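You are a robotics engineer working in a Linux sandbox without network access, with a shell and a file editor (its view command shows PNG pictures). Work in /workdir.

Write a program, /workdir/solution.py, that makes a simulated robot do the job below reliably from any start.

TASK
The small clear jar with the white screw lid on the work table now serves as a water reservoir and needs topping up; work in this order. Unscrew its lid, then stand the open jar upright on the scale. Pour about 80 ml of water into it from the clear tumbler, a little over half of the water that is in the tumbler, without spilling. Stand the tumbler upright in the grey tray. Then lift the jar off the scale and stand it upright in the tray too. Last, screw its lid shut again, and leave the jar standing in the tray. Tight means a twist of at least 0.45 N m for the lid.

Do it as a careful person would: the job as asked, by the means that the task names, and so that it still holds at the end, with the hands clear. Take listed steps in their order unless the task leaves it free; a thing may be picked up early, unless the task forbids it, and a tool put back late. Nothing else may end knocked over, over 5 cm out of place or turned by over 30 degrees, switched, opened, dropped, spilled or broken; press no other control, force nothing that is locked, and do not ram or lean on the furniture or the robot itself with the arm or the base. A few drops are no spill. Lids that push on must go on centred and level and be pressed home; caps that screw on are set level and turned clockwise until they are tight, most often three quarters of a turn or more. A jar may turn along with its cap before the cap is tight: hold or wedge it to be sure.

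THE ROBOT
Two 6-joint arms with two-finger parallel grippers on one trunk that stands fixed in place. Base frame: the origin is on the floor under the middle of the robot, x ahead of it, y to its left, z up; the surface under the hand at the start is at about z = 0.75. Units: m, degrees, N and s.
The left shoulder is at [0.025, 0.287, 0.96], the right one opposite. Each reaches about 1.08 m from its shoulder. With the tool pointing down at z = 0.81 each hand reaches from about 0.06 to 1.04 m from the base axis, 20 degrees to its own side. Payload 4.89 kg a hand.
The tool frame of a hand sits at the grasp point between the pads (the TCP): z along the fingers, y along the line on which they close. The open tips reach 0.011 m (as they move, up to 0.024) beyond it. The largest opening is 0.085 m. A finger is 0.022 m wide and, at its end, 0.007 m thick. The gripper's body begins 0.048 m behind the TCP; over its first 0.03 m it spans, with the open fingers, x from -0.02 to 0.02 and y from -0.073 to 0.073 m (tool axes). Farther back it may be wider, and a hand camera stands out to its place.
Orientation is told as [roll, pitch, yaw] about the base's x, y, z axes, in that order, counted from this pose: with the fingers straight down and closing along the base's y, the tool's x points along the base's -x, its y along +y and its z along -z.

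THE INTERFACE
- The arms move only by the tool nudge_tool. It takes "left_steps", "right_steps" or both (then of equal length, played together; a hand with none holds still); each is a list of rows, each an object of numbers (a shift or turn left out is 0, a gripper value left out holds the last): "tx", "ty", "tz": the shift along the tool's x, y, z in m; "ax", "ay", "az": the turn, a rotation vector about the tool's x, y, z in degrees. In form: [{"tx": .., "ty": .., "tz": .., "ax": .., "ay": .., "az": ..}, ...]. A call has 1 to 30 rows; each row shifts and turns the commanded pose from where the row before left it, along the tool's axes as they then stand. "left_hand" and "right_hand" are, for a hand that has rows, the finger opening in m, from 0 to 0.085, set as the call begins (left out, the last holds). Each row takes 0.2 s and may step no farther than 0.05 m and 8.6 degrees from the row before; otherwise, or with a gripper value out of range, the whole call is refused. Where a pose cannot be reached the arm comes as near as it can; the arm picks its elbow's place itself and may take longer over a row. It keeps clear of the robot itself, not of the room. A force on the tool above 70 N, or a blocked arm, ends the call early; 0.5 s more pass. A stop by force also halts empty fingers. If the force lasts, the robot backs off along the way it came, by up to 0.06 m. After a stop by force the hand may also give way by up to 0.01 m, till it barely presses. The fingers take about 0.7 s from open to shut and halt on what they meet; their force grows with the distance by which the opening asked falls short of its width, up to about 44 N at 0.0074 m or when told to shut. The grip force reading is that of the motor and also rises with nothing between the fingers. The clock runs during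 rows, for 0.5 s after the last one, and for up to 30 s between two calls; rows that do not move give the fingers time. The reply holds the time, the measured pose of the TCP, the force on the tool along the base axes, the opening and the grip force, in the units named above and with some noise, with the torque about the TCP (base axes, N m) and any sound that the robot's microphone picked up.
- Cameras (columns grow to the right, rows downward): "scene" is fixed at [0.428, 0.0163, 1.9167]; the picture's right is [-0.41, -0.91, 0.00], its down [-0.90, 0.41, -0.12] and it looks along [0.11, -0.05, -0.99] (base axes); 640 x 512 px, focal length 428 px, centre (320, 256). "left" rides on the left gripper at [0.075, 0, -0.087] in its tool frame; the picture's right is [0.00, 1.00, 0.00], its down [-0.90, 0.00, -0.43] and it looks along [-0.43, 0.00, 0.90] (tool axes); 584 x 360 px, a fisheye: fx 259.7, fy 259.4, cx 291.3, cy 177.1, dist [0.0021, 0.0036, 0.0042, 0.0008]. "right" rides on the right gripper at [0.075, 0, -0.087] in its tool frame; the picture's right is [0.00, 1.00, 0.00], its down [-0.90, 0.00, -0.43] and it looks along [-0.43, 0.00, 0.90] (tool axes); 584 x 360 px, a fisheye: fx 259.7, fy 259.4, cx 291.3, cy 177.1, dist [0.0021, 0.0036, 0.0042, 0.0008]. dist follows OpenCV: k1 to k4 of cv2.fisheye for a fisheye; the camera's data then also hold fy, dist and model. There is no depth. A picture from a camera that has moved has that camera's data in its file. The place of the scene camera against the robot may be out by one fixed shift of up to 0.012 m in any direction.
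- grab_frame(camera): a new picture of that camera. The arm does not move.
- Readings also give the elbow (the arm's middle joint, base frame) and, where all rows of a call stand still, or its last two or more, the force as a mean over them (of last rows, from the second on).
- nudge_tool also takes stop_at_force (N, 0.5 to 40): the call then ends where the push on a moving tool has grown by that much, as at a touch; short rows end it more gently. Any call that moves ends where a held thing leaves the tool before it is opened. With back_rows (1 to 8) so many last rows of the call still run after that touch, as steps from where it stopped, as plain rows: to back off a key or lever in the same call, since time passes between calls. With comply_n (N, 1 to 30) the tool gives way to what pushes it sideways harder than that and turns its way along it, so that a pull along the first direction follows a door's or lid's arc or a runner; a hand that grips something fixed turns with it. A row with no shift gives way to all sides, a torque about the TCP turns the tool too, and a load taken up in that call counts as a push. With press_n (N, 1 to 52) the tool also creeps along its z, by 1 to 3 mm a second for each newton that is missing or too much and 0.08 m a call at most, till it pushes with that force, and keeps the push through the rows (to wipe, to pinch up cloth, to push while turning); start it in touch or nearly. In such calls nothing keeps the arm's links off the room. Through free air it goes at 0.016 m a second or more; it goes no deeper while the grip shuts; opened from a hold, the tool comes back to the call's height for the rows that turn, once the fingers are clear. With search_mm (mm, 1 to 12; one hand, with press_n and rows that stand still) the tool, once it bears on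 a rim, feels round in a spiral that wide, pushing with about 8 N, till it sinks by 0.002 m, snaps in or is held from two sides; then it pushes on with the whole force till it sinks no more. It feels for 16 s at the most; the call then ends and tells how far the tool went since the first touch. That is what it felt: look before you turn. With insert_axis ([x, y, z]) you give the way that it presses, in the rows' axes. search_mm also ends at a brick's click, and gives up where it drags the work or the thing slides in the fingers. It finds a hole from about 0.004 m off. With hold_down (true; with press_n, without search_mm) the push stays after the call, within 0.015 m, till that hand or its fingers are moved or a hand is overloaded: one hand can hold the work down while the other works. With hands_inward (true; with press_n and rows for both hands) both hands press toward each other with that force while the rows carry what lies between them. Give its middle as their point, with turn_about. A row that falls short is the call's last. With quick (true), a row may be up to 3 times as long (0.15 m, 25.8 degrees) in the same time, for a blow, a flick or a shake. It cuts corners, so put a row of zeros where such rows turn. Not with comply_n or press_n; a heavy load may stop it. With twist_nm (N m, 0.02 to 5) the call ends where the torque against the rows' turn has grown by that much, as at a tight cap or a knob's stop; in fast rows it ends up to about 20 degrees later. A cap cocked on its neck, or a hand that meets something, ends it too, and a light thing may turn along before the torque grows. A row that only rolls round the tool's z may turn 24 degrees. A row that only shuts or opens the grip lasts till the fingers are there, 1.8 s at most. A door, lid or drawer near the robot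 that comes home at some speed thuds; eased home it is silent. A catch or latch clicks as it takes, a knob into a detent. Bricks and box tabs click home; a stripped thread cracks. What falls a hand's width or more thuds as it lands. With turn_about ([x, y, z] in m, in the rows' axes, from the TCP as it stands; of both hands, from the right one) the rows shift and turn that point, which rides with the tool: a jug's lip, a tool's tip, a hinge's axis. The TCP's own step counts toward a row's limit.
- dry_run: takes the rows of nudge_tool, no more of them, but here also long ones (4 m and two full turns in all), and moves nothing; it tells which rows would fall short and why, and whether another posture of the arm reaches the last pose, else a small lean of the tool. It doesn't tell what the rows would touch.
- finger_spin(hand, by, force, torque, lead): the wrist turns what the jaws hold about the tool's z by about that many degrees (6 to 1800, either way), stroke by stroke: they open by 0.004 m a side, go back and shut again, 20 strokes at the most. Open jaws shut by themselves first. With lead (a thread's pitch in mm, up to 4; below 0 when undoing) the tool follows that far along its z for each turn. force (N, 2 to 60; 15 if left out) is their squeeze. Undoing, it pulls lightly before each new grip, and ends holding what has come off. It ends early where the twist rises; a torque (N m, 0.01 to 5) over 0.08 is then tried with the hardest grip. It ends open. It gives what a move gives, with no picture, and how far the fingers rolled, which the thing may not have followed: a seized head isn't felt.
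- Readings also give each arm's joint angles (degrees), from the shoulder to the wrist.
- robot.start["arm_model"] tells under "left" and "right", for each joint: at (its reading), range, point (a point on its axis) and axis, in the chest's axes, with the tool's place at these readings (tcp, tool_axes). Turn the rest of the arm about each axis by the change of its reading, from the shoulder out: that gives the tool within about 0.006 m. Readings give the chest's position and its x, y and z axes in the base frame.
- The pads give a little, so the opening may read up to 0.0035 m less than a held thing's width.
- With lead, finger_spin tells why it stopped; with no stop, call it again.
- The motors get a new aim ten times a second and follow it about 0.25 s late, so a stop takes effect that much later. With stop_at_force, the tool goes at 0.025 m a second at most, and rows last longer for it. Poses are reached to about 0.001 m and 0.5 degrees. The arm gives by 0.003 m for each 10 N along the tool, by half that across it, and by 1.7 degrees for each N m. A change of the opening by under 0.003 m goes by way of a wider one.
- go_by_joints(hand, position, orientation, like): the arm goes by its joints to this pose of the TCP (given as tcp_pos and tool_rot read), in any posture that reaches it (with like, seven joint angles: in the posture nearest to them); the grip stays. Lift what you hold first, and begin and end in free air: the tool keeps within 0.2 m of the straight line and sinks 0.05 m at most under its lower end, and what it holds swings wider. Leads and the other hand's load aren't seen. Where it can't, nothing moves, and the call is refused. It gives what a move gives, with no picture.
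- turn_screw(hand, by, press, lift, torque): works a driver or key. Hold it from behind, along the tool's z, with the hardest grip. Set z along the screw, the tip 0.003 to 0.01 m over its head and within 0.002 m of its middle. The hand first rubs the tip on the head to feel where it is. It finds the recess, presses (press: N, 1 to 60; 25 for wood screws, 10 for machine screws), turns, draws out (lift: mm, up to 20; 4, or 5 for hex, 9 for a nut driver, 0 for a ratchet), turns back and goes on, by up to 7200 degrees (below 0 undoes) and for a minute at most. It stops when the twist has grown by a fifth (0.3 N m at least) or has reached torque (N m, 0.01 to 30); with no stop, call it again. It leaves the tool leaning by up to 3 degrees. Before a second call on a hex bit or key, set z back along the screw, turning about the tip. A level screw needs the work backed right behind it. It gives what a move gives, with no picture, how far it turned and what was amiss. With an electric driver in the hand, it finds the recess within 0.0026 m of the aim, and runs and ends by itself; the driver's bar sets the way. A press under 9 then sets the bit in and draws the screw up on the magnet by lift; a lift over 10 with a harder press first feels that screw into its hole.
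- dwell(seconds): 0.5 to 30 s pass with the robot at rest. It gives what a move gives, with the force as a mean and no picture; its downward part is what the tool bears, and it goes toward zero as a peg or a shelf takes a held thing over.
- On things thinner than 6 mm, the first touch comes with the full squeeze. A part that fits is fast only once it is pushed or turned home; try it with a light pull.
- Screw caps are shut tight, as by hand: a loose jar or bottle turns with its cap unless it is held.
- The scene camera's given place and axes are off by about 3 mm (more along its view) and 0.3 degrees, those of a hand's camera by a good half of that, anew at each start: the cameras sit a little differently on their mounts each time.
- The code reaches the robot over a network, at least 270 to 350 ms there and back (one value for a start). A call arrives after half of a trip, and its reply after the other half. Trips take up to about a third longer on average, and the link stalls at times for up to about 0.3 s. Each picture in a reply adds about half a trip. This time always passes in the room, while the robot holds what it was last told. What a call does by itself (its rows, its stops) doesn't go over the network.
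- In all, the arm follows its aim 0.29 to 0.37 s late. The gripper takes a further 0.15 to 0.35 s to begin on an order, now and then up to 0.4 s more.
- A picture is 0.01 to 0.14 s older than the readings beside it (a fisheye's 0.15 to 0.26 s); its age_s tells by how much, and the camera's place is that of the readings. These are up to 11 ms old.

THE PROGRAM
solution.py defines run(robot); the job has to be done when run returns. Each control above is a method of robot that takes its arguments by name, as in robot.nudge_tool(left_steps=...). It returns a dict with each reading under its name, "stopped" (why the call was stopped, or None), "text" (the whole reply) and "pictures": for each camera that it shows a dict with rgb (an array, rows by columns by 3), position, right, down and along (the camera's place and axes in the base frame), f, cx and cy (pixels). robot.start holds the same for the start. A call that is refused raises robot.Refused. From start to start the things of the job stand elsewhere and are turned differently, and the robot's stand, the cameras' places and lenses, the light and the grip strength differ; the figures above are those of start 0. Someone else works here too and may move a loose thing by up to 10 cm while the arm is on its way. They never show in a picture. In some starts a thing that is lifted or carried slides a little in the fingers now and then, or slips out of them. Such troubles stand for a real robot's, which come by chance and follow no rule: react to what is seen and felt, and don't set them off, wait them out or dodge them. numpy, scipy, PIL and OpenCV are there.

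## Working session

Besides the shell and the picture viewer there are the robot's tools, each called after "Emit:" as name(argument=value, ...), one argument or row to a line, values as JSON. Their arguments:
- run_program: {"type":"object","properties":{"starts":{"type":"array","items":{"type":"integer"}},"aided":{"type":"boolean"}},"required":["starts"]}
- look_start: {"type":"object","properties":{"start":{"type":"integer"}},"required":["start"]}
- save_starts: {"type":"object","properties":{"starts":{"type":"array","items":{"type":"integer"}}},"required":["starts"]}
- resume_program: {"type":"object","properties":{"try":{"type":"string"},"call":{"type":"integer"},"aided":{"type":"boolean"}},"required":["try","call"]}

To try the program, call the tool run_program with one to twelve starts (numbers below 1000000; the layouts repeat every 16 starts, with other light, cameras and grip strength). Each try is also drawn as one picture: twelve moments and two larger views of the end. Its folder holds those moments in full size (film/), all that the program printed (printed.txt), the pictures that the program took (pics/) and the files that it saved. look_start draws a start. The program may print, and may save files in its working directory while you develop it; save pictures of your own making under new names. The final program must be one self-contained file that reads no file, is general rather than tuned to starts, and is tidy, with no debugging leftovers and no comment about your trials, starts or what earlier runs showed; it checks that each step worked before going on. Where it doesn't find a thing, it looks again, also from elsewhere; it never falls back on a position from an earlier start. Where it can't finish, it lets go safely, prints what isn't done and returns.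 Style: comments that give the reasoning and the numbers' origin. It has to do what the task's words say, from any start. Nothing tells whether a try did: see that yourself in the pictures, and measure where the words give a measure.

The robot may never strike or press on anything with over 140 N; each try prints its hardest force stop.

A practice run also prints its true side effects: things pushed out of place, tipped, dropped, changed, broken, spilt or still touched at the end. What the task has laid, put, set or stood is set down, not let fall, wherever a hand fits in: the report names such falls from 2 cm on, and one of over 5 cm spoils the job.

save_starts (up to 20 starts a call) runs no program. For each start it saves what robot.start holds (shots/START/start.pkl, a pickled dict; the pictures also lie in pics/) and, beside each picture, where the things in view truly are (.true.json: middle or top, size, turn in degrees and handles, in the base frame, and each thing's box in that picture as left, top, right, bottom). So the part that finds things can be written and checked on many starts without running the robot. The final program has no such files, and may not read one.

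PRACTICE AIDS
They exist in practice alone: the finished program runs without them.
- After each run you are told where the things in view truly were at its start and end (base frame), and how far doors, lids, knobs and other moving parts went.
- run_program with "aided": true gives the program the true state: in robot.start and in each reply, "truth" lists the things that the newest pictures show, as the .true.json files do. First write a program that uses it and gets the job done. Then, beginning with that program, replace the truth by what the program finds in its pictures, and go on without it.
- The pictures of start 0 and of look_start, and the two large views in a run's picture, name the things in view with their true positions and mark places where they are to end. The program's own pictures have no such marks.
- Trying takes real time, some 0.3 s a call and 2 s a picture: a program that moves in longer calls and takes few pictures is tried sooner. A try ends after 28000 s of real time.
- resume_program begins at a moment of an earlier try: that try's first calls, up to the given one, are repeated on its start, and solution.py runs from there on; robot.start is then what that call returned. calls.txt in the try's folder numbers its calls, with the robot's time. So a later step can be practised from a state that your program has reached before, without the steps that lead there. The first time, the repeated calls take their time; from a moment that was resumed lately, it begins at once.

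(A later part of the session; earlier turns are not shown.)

```bash
cd /workdir; wc -l src/*.py; cat src/10_head.py src/20_arm.py src/30_sight.py
```

```text
   68 src/10_head.py
  266 src/20_arm.py
  206 src/30_sight.py
  104 src/35_models.py
  398 src/40_hands.py
  472 src/50_job.py
  106 src/90_debug.py
 1620 total
"""Top up the jar: unscrew it, pour 80 ml into it on the scale, stand tumbler and jar in the tray, screw it shut.

The right hand holds the jar from the side and reads the scale; the left hand works the lid from above and
the tumbler from the side. Lengths are in m, angles in degrees, places in the base frame.
"""
from functools import partial
from itertools import product, takewhile

import cv2
import numpy as np
from scipy import ndimage
from scipy.spatial.distance import cdist
from scipy.spatial.transform import Rotation

# Sizes of the things, as measured on them.
TABLE = 0.75
JAR_R, JAR_H, NECK_R = 0.036, 0.118, 0.0275
LID_R, LID_H, PITCH = 0.0305, 0.015, 0.0035
LID_SHUT, LID_LOOSE = 0.1065, 0.1092              # the lid's lower edge over the jar's foot: tight, and laid on
TUMBLER_R, TUMBLER_H = 0.039, 0.092
SCALE_HALF, SCALE_TOP = np.array([0.109, 0.084]), TABLE + 0.018      # its x runs from the display to the pan
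DISPLAY_HALF, DISPLAY_X, PAN_X = (0.0125, 0.031), -0.086, 0.018
TRAY_HALF = np.array([0.084, 0.129])              # to the outside of its rim; the floor is 0.007 less all round
TRAY_FLOOR, TRAY_RIM = TABLE + 0.004, TABLE + 0.030
CLUTTER = 0.03                                    # the tools and parts that lie about are no higher

UP = np.array([0.0, 0.0, 1.0])
OPEN = 0.085


class Trouble(Exception):
    """A step did not work and cannot be put right."""


class Slipped(Exception):
    """A thing has left the fingers, or hangs in them too badly to go on. The argument is that thing."""


def at(xy, z):
    return np.array([xy[0], xy[1], z], float)


def heading(angle):
    """The level unit vector at this bearing."""
    return np.array([np.cos(np.radians(angle)), np.sin(np.radians(angle)), 0.0])


def bearing(v):
    return np.degrees(np.arctan2(v[1], v[0]))


def turn(axis, angle):
    return Rotation.from_rotvec(np.asarray(axis, float) * np.radians(angle)).as_matrix()


def turn_between(Ra, Rb):
    """The rotation vector (degrees, base axes) that takes Ra to Rb."""
    return np.degrees(Rotation.from_matrix(Rb @ Ra.T).as_rotvec())


def upright(axis):
    """The least turn that makes this axis point up."""
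    return turn(np.cross(axis, UP), np.degrees(1 / np.sinc(np.arccos(min(axis[2], 1.0)) / np.pi)))


def norm(v):
    return float(np.linalg.norm(v))


# ----------------------------------------------------------------------------------------------------------------
# The arms
# ----------------------------------------------------------------------------------------------------------------

# Link lengths, joint ranges and the right arm's base, from robot.start["arm_model"]; the left arm is its mirror.
UPPER, FORE, SIDE, WRIST, HAND = 0.425, 0.392, 0.134, 0.100, 0.242
SHOULDER = np.array([0.06, -0.42, 0.96])
RANGES = np.array([[-170, 170], [-95, 112], [2, 164], [-66, 273], [-170, 170], [-175, 175]], float)
TRUNK_FRONT, TRUNK_TOP = 0.18, 0.805              # the plate that bears the arms, as far as dry_run keeps off it
POINTING_DOWN = np.diag([-1.0, 1.0, -1.0])


def from_side(azimuth, dip):
    """Tool axes with the fingers pointing at this bearing, dip below level, the camera on top."""
    ahead, d = heading(azimuth), np.radians(dip)
    z = np.cos(d) * ahead - np.sin(d) * UP
    x = np.sin(d) * ahead + np.cos(d) * UP
    return np.stack([x, np.cross(z, x), z], 1)


def from_above(azimuth, lean=0.0):
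    """Tool axes with the fingers pointing down, leaning toward this bearing, the camera behind them."""
    return from_side(azimuth, 90.0 - lean) * [-1, -1, 1]


def dip_of(R):
    return -np.degrees(np.arcsin(np.clip(R[2, 2], -1, 1)))


def tip_reach(width):
    """How far the fingertips stand beyond the TCP: they swing forward from 0.011 to 0.024 as they close."""
    return float(np.interp(width, [0.0, 0.04, 0.061, 0.072, 0.085], [0.024, 0.0225, 0.019, 0.016, 0.011]))


def rod(a, b, radius, count):
    return np.c_[np.linspace(a, b, count), np.full(count, radius)]


def hand_balls(width):
    """The gripper as balls (x, y, z, radius) in the tool frame, measured from pictures of it."""
    half, tip = width / 2, tip_reach(width)
    balls = [[0.081, 0, -0.098, 0.020], [0.055, 0, -0.113, 0.011],       # the camera and its stalk
             [-0.039, 0, -0.098, 0.018], [-0.039, 0, -0.110, 0.018],     # the plug box opposite to it
             [0, 0, -0.115, 0.039], [0, 0, -0.150, 0.040]]
    for s in (1, -1):
        balls += [[0, s * half, tip - 0.010, 0.012], [0, s * half, tip - 0.028, 0.012], [0, s * 0.017, -0.072, 0.025]]
        balls += list(rod([0, s * (half + 0.015), tip - 0.052], [0, s * 0.054, -0.082], 0.017, 4))
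    return np.array(balls)


def upright_balls(radius, height):
    """A vessel with its foot at the origin as rings of small balls, which follow its wall and flat ends closely."""
    ring = np.array([heading(a) for a in range(0, 360, 30)] + [np.zeros(3)]) * (radius - 0.007)
    return np.vstack([np.c_[ring + z * UP, np.full(len(ring), 0.008)]
                      for z in np.linspace(0.008, height - 0.008, 1 + int(height / 0.016))])


def placed(balls, p, R=np.eye(3), margin=0.0):
    return np.c_[p + balls[:, :3] @ R.T, balls[:, 3] + margin]


def gap(a, b):
    """The least distance between two sets of balls."""
    return float((cdist(a[:, :3], b[:, :3]) - a[:, 3:] - b[:, 3]).min())


# A path is a function from 0..1 to a pose of the tool (p, R).

def straight(pa, Ra, pb, Rb):
    spin = turn_between(Ra, Rb)
    return lambda s: (pa + s * (pb - pa), turn(spin, s) @ Ra)


def pieces(path, step, spin):
    """Into how many equal pieces a path must be cut for none to shift by over step or turn by over spin."""
    poses = [path(s) for s in np.linspace(0, 1, 21)]
    return int(np.ceil(20 * max(max(norm(pb - pa) / step, norm(turn_between(Ra, Rb)) / spin)
                                for (pa, Ra), (pb, Rb) in zip(poses, poses[1:])) - 1e-3))


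def rows_through(poses):
    return [dict(zip(("tx", "ty", "tz", "ax", "ay", "az"),
                     map(float, np.r_[Ra.T @ (pb - pa), Ra.T @ turn_between(Ra, Rb)])))
            for (pa, Ra), (pb, Rb) in zip(poses, poses[1:])]


class Arm:
    """One arm: its readings, its kinematics and its moves."""

    def __init__(self, robot, readings, side):
        self.robot, self.readings, self.side = robot, readings, side
        self.mirror = np.array([1.0, 1.0 if side == "right" else -1.0, 1.0])
        self.mount = None                         # its camera's place in the tool frame
        self.held = None

    def read(self, name):
        return self.readings[f"{self.side}_{name}"]

    @property
    def p(self):
        return np.array(self.read("tcp_pos"))

    @property
    def R(self):
        return Rotation.from_euler("xyz", self.read("tool_rot"), degrees=True).as_matrix() @ POINTING_DOWN

    @property
    def width(self):
        return self.read("width")

    @property
    def twist(self):
        """The torque that resists a clockwise turn about the vertical."""
        return self.read("ft_torque")[2]

    @property
    def flipped(self):
        """With the wrist flipped the forearm lies above a level hand, as a grip from the side needs; not flipped,
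        a hand that points down reaches 0.2 m farther."""
        return self.read("joint angles")[5] < 0

    def solve(self, p, R, flipped):
        """Joint angles and the links as balls for a pose of the tool, elbow up; None if it is out of reach."""
        x, z = R[:, 0] * self.mirror, R[:, 2] * self.mirror
        w3 = p * self.mirror - HAND * z
        w = w3 - SHOULDER
        if np.hypot(w[0], w[1]) < SIDE + 0.01:
            return None
        q1 = bearing(w) - np.degrees(np.arcsin(SIDE / np.hypot(w[0], w[1])))
        out, across = heading(q1), heading(q1 + 90)
        sign = -1 if flipped else 1
        pitch = np.arctan2(-sign * (z @ out), -sign * z[2])
        link = np.cos(pitch) * out - np.sin(pitch) * UP
        a, b = (w - WRIST * link) @ out, (w - WRIST * link)[2]
        cos_elbow = (a * a + b * b - UPPER ** 2 - FORE ** 2) / (2 * UPPER * FORE)
        if abs(cos_elbow) > 1:
            return None
        q3 = np.arccos(cos_elbow)
        q2 = np.arctan2(a, b) - np.arctan2(FORE * np.sin(q3), UPPER + FORE * cos_elbow)
        q4 = (np.degrees(q2 + q3 - pitch) + 76.5) % 360 - 76.5      # wrapped midway between the joint's two ends
        q5 = sign * np.arccos(np.clip(z @ across, -1, 1))
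        q6 = np.arctan2(x @ np.cross(link, z), -x @ link)
        joints = np.array([q1, np.degrees(q2), np.degrees(q3), q4, np.degrees(q5), np.degrees(q6)])
        elbow = SHOULDER + UPPER * (np.sin(q2) * out + np.cos(q2) * UP)
        w2 = w3 - WRIST * link
        w1 = w2 - SIDE * across
        links = np.vstack([rod(SHOULDER - 0.15 * UP, SHOULDER, 0.07, 3),
                           rod(SHOULDER + SIDE * across, elbow + SIDE * across, 0.06, 6),
                           rod(elbow, w1, 0.048, 8), rod(w1 - 0.02 * across, w2, 0.043, 4),
                           rod(w2 - 0.02 * link, w3, 0.043, 3), rod(w3 - 0.02 * z, w3 + 0.06 * z, 0.043, 3)])
        links[:, :3] *= self.mirror
        return joints, links

    def shape(self, p, R, width=OPEN, bend=10.0):
        """The whole arm as balls, or None if the pose is not comfortably in reach: the elbow bent by at least
        bend, no joint near its end, the wrist well off its singular line, the hand clear of its own arm."""
        solved = self.solve(p, R, self.flipped)
        if solved is None:
            return None
        q, links = solved
        if (q < RANGES[:, 0] + 5).any() or (q > RANGES[:, 1] - 5).any() or q[2] < bend or not 22 < abs(q[4]) < 158:
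            return None
        # The first 9 balls are the base and the upper arm, the next 8 the forearm, the last 6 the outer wrist.
        hand, (x, _, z, radius) = placed(hand_balls(width), p, R), links[-6:].T
        over_trunk = np.hypot(np.maximum(x - TRUNK_FRONT, 0), np.maximum(z - TRUNK_TOP, 0)) - radius
        if over_trunk.min() < 0.005 or x.min() < 0.07 or (links[3:, 2] - links[3:, 3]).min() < TABLE + CLUTTER:
            return None
        # The straighter the wrist's first joint, the sooner its housing meets the upper arm as the elbow folds.
        if q[2] > 143.5 + max(q[3], 0) / 7 or gap(links[:9], links[-6:]) < 0.015 or gap(links[:17], hand) < 0.015:
            return None
        return np.vstack([links, hand])

    def present_shape(self):
        hand = placed(hand_balls(self.width), self.p, self.R)
        solved = self.solve(self.p, self.R, self.flipped)
        return hand if solved is None else np.vstack([solved[1], hand])

    def swing(self, pa, Ra, pb, Rb, bulge):
        """The path that takes the wrist round the arm's base, so that it never cuts through the part out of reach.
        bulge bends it sideways. A load changes its height from 0.09 to 0.17 off the higher end, which clears a jar
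        there and keeps it low for the rest of the way."""
        spin, base = turn_between(Ra, Rb), SHOULDER * self.mirror
        start, end = (np.array([norm(w[:2]), bearing(w), w[2]])
                      for w in (pa - HAND * Ra[:, 2] - base, pb - HAND * Rb[:, 2] - base))
        aside = bulge * heading(bearing(pb - pa) + 90)
        slope = np.array([0.09, 0.17]) / max(norm(pb - pa), 0.17) if self.held else np.array([0, 1])
        slope = slope if pa[2] > pb[2] else 1 - slope[::-1]

        def path(s):
            (r, angle, _), z = start + s * (end - start), np.interp(s, slope, (start[2], end[2]))
            R = turn(spin, s) @ Ra
            return base + r * heading(angle) + z * UP + HAND * R[:, 2] + aside * np.sin(np.pi * s), R
        return path

    def screw(self, centre, angle):
        """The path that turns the tool about the upright line through centre, rising as the lid's thread does."""
        p, R = self.p, self.R
        return lambda s: (centre + turn(UP, s * angle) @ (p - centre) + s * angle / 360 * PITCH * UP,
                          turn(UP, s * angle) @ R)

    def call(self, control, **arguments):
        """Returns why the call was stopped, or None. Fingers that have closed to well under the jar's neck, the
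        narrowest that there is to hold, have lost their load."""
        reply = getattr(self.robot, control)(**arguments)
        self.readings.update(reply)
        if self.held and self.width < 2 * NECK_R - 0.01:
            raise Slipped(self.held)
        return reply["stopped"]

    def play(self, rows, **options):
        return self.call("nudge_tool", **{f"{self.side}_steps": rows}, **options)

    def follow(self, *paths, step=0.04, spin=7.0, **options):
        """Play paths in rows of at most step and spin, each eased in and out, in as few calls of 30 rows as can be.
        Returns why it stopped, or None."""
        calls = []
        for path in paths:
            full_rows = pieces(path, step, spin)
            parts = int(np.ceil(full_rows / 27))
            for k in range(parts):
                count = int(np.ceil(full_rows / parts)) + 2
                ease = np.minimum(3, np.minimum(np.arange(1, count + 1), np.arange(count, 0, -1)))
                rows = rows_through([path((k + s) / parts) for s in np.r_[0, np.cumsum(ease)] / ease.sum()])
                if not calls or len(calls[-1]) + len(rows) > 30:
                    calls.append([])
                calls[-1] += rows
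        return next(filter(None, (self.play(rows, **options) for rows in calls)), None)

    def move(self, p, R=None, **options):
        return self.follow(straight(self.p, self.R, p, self.R if R is None else R), **options)

    def settle(self, p, R, within=0.001):
        """Correct the small miss that is left after a move. The joints have some play, so a full correction
        would overshoot."""
        if pieces(straight(self.p, self.R, p, R), 0.008, 4) > 1:
            self.move(p, R, step=0.012, spin=4)
        for _ in range(4):
            if norm(p - self.p) < within and norm(turn_between(self.R, R)) < 600 * within:
                return
            self.play(rows_through([straight(self.p, self.R, p, R)(s) for s in (0, 0.4, 0.8)]))

    def touch(self, shift, force=3.0, step=0.0012):
        """Creep along shift till the push grows by force, and tell if it did. The stop comes 0.3 s late, which at
        the usual pace is under 2 mm or about 10 N."""
        return self.move(self.p + shift, step=step, stop_at_force=force) is not None

    def load(self):
        """The weight that the hand bears, in N."""
        self.call("dwell", seconds=1.0)
        return -self.read("mean force")[2]

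    def grip(self, width):
        self.play([{}], **{f"{self.side}_hand": float(width)})

    def change_posture(self, p, R, flipped):
        joints = self.solve(p, R, flipped)[0]
        angles = Rotation.from_matrix(R @ POINTING_DOWN).as_euler("xyz", degrees=True)
        self.call("go_by_joints", hand=self.side, position=p.tolist(), orientation=angles.tolist(),
                  like=np.insert(joints, 2, 0.0).tolist())
        if self.flipped != flipped or norm(self.p - p) > 0.02:
            raise Trouble(f"the {self.side} arm did not get into its posture")

    def look(self):
        picture = self.robot.grab_frame(camera=self.side)["pictures"][self.side]
        return View(picture, self.p + self.R @ self.mount)


# ----------------------------------------------------------------------------------------------------------------
# Sight. The things are clear or white on a white table, so they are found by their outlines: a model's edges are
# projected into the picture, and the pose wins at which the picture has edges that run the same way.
# ----------------------------------------------------------------------------------------------------------------

def blurred(image, sigma):
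    return cv2.GaussianBlur(image, (0, 0), sigma)


class View:
    """A picture with its camera, and maps of its edges and tones."""

    def __init__(self, picture, eye=None):
        self.picture = picture
        self.axes = np.array([picture[k] for k in ("right", "down", "along")], float)
        self.eye = np.array(picture["position"] if eye is None else eye, float)
        # On a log scale an edge counts the same in light and in shade; the 30 keeps the grain of dark parts down.
        image = blurred(np.log(picture["rgb"].astype(np.float32) + 30), 0.7)
        grey = image.mean(2)
        table = grey > np.percentile(grey, 90) - 0.3
        gx, gy = (cv2.Sobel(image, cv2.CV_32F, a, 1 - a) / 8 for a in (1, 0))
        energy = (gx * gx + gy * gy).sum(2)
        floor = 3 * np.median(energy[table]) + 2e-5
        # The direction is kept as a doubled angle, so that light-on-dark and dark-on-light count alike. Each edge
        # is scaled to the strongest one next to it, so that a faint one counts as much as a bold one, and to the
        # slope that is left after a wide blur, which puts down soft shadows.
        soft = (blurred(gx, 4.0) ** 2 + blurred(gy, 4.0) ** 2).sum(2)
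        scale = cv2.dilate(energy, np.ones((5, 5))) + floor + 3 * soft
        # Tones count from the table's: lid and table are alike, and the tray is 0.35 to 0.55 darker.
        tint = image - np.median(image[table], 0)
        pale = np.clip((0.3 - np.ptp(tint, axis=2)) / 0.1, 0, 1) * np.clip((tint.mean(2) + 0.8) / 0.2, 0, 1)
        dark_line = cv2.morphologyEx(grey, cv2.MORPH_BLACKHAT, np.ones((9, 9)))
        self.maps = {"edges": np.dstack([(gx * gx - gy * gy).sum(2), 2 * (gx * gy).sum(2)]) / scale[..., None],
                     "pale": pale,
                     "blank": pale / (1 + energy / (floor + 5e-4)),
                     "grey": np.clip(2 - np.abs(tint.mean(2) + 0.45) / 0.17, 0.5, 1),
                     "dark line": cv2.dilate(np.clip(dark_line / 0.15, 0, 1), np.ones((3, 3)))}
        self.softened = {}

    def pixels(self, points):
        """Column and row of points in the base frame, counted from the middle of the first pixel."""
        c = self.picture
        x, y, z = np.moveaxis((points - self.eye) @ self.axes.T, -1, 0)
        if c.get("model") == "fisheye":
            r = np.hypot(x, y) + 1e-9
            angle = np.minimum(np.arctan2(r, z), 1.5)
            gain = angle * np.polyval(np.r_[c["dist"][::-1], 1], angle * angle) / r
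        else:
            gain = 1 / z
        return c["cx"] - 0.5 + c["f"] * gain * x, c["cy"] - 0.5 + c.get("fy", c["f"]) * gain * y

    def sample(self, name, u, v, blur):
        if (name, blur) not in self.softened:
            self.softened[name, blur] = blurred(np.float32(self.maps[name]), blur)
        return cv2.remap(self.softened[name, blur], np.float32(u), np.float32(v), cv2.INTER_LINEAR)

    def tone(self, name, points, blur):
        return self.sample(name, *self.pixels(points), blur if blur > 1 else 0.4)

    def agreement(self, points, tangents, thickness, blur):
        """For each model point, about -1 to 1: how well an edge in the picture runs along its tangent. A point in
        the middle of a rod looks for the edge at the rod's side."""
        u, v = self.pixels(points)
        u2, v2 = self.pixels(points + 0.001 * tangents)
        length = np.hypot(u2 - u, v2 - v) + 1e-9
        nx, ny = (v2 - v) / length, (u - u2) / length
        aside = thickness * self.picture["f"] / np.linalg.norm(points - self.eye, axis=-1)
        edges = self.sample("edges", u + aside * nx, v + aside * ny, blur) * np.hypot(1, blur / 1.1)
        return edges[..., 0] * (nx * nx - ny * ny) + edges[..., 1] * 2 * nx * ny


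def grid(*ticks):
    return np.stack(np.meshgrid(*ticks, indexing="ij"), -1).reshape(-1, len(ticks))


def near(pose, reach):
    """Ranges round a place, and round a yaw as far as moves an edge 0.1 m from the middle by reach."""
    return [(v - r, v + r) for v, r in zip(pose, (reach, reach, 600 * reach))]


def climb(score, start, steps, halvings):
    """Go uphill from start over a star of neighbours, halving the steps at each top. Gives the score and the top."""
    star = grid(*[[0, -1, 1]] * len(start)) * steps
    for _ in range(halvings):
        for _ in range(8):
            scores = score(start + star)
            start = start + star[scores.argmax()]
            if scores.argmax() == 0:
                break
        star = star / 2
    return float(scores.max()), start


def search(view, score, ranges, steps, middle, keep=8):
    """Try a grid of poses, climb from its best peaks, and give them as (score, pose), the best first.
    score(poses, blur) rates poses; the blur is matched to the grid's step as it looks at the point middle, so
    that no peak falls through."""
    ticks = [np.arange(low, high + step / 2, step) for (low, high), step in zip(ranges, steps)]
    poses = grid(*ticks)
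    pixels_a_step = steps[0] * view.picture["f"] / norm(middle - view.eye)
    blur = float(np.clip(np.round(0.9 * pixels_a_step) / 2, 0.8, 4.0))
    coarse = np.concatenate([score(part, blur) for part in np.array_split(poses, 1 + len(poses) // 2000)])
    cube = coarse.reshape([len(t) for t in ticks])
    peaks = np.flatnonzero(cube == ndimage.maximum_filter(cube, 3))
    found = []
    for pose in poses[peaks[np.argsort(-coarse[peaks])[:keep]]]:
        _, pose = climb(lambda p: score(p, blur), pose, np.array(steps) / 2, 2)
        found.append(climb(lambda p: score(p, 0.8), pose, np.array(steps) / 4, 4))
    return sorted(found, key=lambda f: -f[0])


def arc(radius, height, count, span=360.0, thickness=0.0):
    """Part of a level circle on a vessel, its middle facing the camera.
    Rows: radius, height, angle, side (0 here), thickness."""
    angles = np.radians(span) * ((np.arange(count) + 0.5) / count - 0.5)
    return np.array([[radius, height, a, 0, thickness] for a in angles])


def walls(low, high, count):
    """The two silhouette lines of a vessel (side 1 and -1), between two (radius, height)."""
    return np.array([[r, h, 0, side, 0] for r, h in np.linspace(low, high, count) for side in (1, -1)])


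class Round:
    """The looks of a round thing: its size, its edges, and places at which it shows a certain tone. A score of
    sure lies between what it gets in a close picture (0.3 to 0.5) and what anything else gets."""

    def __init__(self, radius, height, sure, edges, tone=None, tone_at=np.zeros((0, 5))):
        self.radius, self.height, self.sure = radius, height, sure
        self.rows, self.count, self.tone = np.vstack(edges + [tone_at]), sum(map(len, edges)), tone

    def rate(self, view, feet, blur, axes=UP):
        """How well it fits the picture, for many places of its foot."""
        radius, height, angle, side, thickness = self.rows.T
        axes = np.broadcast_to(axes, feet.shape)
        toward = view.eye - feet
        toward -= axes * (toward * axes).sum(1, keepdims=True)
        distance = np.linalg.norm(toward, axis=1, keepdims=True) + 1e-9
        u, w, axes = (toward / distance)[:, None], np.cross(axes, toward / distance)[:, None], axes[:, None]
        angle = (angle + side * np.arccos(np.minimum(radius / distance, 1)))[..., None]
        points = feet[:, None] + radius[:, None] * (np.cos(angle) * u + np.sin(angle) * w) + height[:, None] * axes
        tangents = np.where(side[:, None] == 0, np.cos(angle) * w - np.sin(angle) * u, axes)
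        n = self.count
        score = view.agreement(points[:, :n], tangents[:, :n], thickness[:n], blur).mean(1)
        return score * view.tone(self.tone, points[:, n:], blur).mean(1) if self.tone else score

    def search(self, view, ranges, step, floor):
        """Where it stands upright; a pose is (x, y), and floor(poses) tells the height of what it stands on."""
        return search(view, lambda xy, blur: self.rate(view, np.c_[xy, floor(xy)], blur),
                      ranges, (step, step), at(np.mean(ranges, 1), TABLE + self.height / 2))

    def search_held(self, view, foot, axis, p, R):
        """Where it is in a hand at (p, R), near the given foot and axis. Between two flat pads it can only slide
        ahead and down, and swivel about the tool's y; and its top cannot be below the fingertips. Gives the score,
        the foot and the axis."""
        fingertips = p + np.array([[x, 0, tip_reach(2 * self.radius)] for x in (-0.011, 0.011)]) @ R.T
        lowest = self.height + ((foot - fingertips) @ axis).max()

        def placed(poses):
            swivel = Rotation.from_rotvec(np.radians(poses[:, 2:]) * R[:, 1])
            return p + swivel.apply(foot - p + poses[:, :2] @ [np.cross(R[:, 1], axis), -axis]), swivel.apply(axis)

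        def rate(poses, blur):
            # Seen from above a swivel hardly shows, so it must earn its keep by 0.003 a degree.
            feet, axes = placed(poses)
            return self.rate(view, feet, blur, axes) - 0.003 * np.abs(poses[:, 2]) - (poses[:, 1] > lowest)
        fits = (search(view, rate, [(-0.002, 0.002), (-0.002, 0.002), (-2, 2)], (0.001, 0.001, 2.0), p, 1)[0],
                search(view, rate, [(-0.012, 0.012), (-0.018, lowest), (-32, 32)], (0.002, 0.002, 4.0), p, 4)[0])
        # It is taken to have slid only if that fits clearly better.
        score, pose = fits[fits[1][0] > fits[0][0] + 0.04]
        return score, *(v[0] for v in placed(pose[None]))


def line(a, b, count):
    """Points on a straight edge. Rows: the point and its tangent."""
    a, b = np.array(a, float), np.array(b, float)
    return np.c_[np.linspace(a, b, count), np.tile((b - a) / norm(b - a), (count, 1))]


def rectangle(half, z, count, x=0.0):
    """The four sides of a level rectangle, without its rounded corners."""
    a, b = 0.8 * np.array(half)
    return np.vstack([side for s in (1, -1) for side in (line([x + s * half[0], -b, z], [x + s * half[0], b, z], count),
                                                         line([x - a, s * half[1], z], [x + a, s * half[1], z], count))])


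class Flat:
    """The looks of a low thing with straight edges, whose pose is (x, y, yaw)."""

    def __init__(self, edges, tone=None, tone_at=np.zeros((0, 6))):
        self.rows, self.count, self.tone = np.vstack(edges + [tone_at]), sum(map(len, edges)), tone

    def rate(self, view, poses, blur):
        c, s = np.cos(np.radians(poses[:, 2:])), np.sin(np.radians(poses[:, 2:]))
        points, tangents = (np.stack([c * x - s * y, s * x + c * y, z + 0 * c], -1)
                            for x, y, z in (self.rows.T[:3], self.rows.T[3:]))
        points[..., :2] += poses[:, None, :2]
        n = self.count
        score = view.agreement(points[:, :n], tangents[:, :n], 0.0, blur).mean(1)
        return score * view.tone(self.tone, points[:, n:], blur).mean(1) if self.tone else score

    def search(self, view, ranges, step):
        return search(view, lambda poses, blur: self.rate(view, poses, blur), ranges, (step, step, 600 * step),
                      at(np.mean(ranges, 1), TABLE))
```

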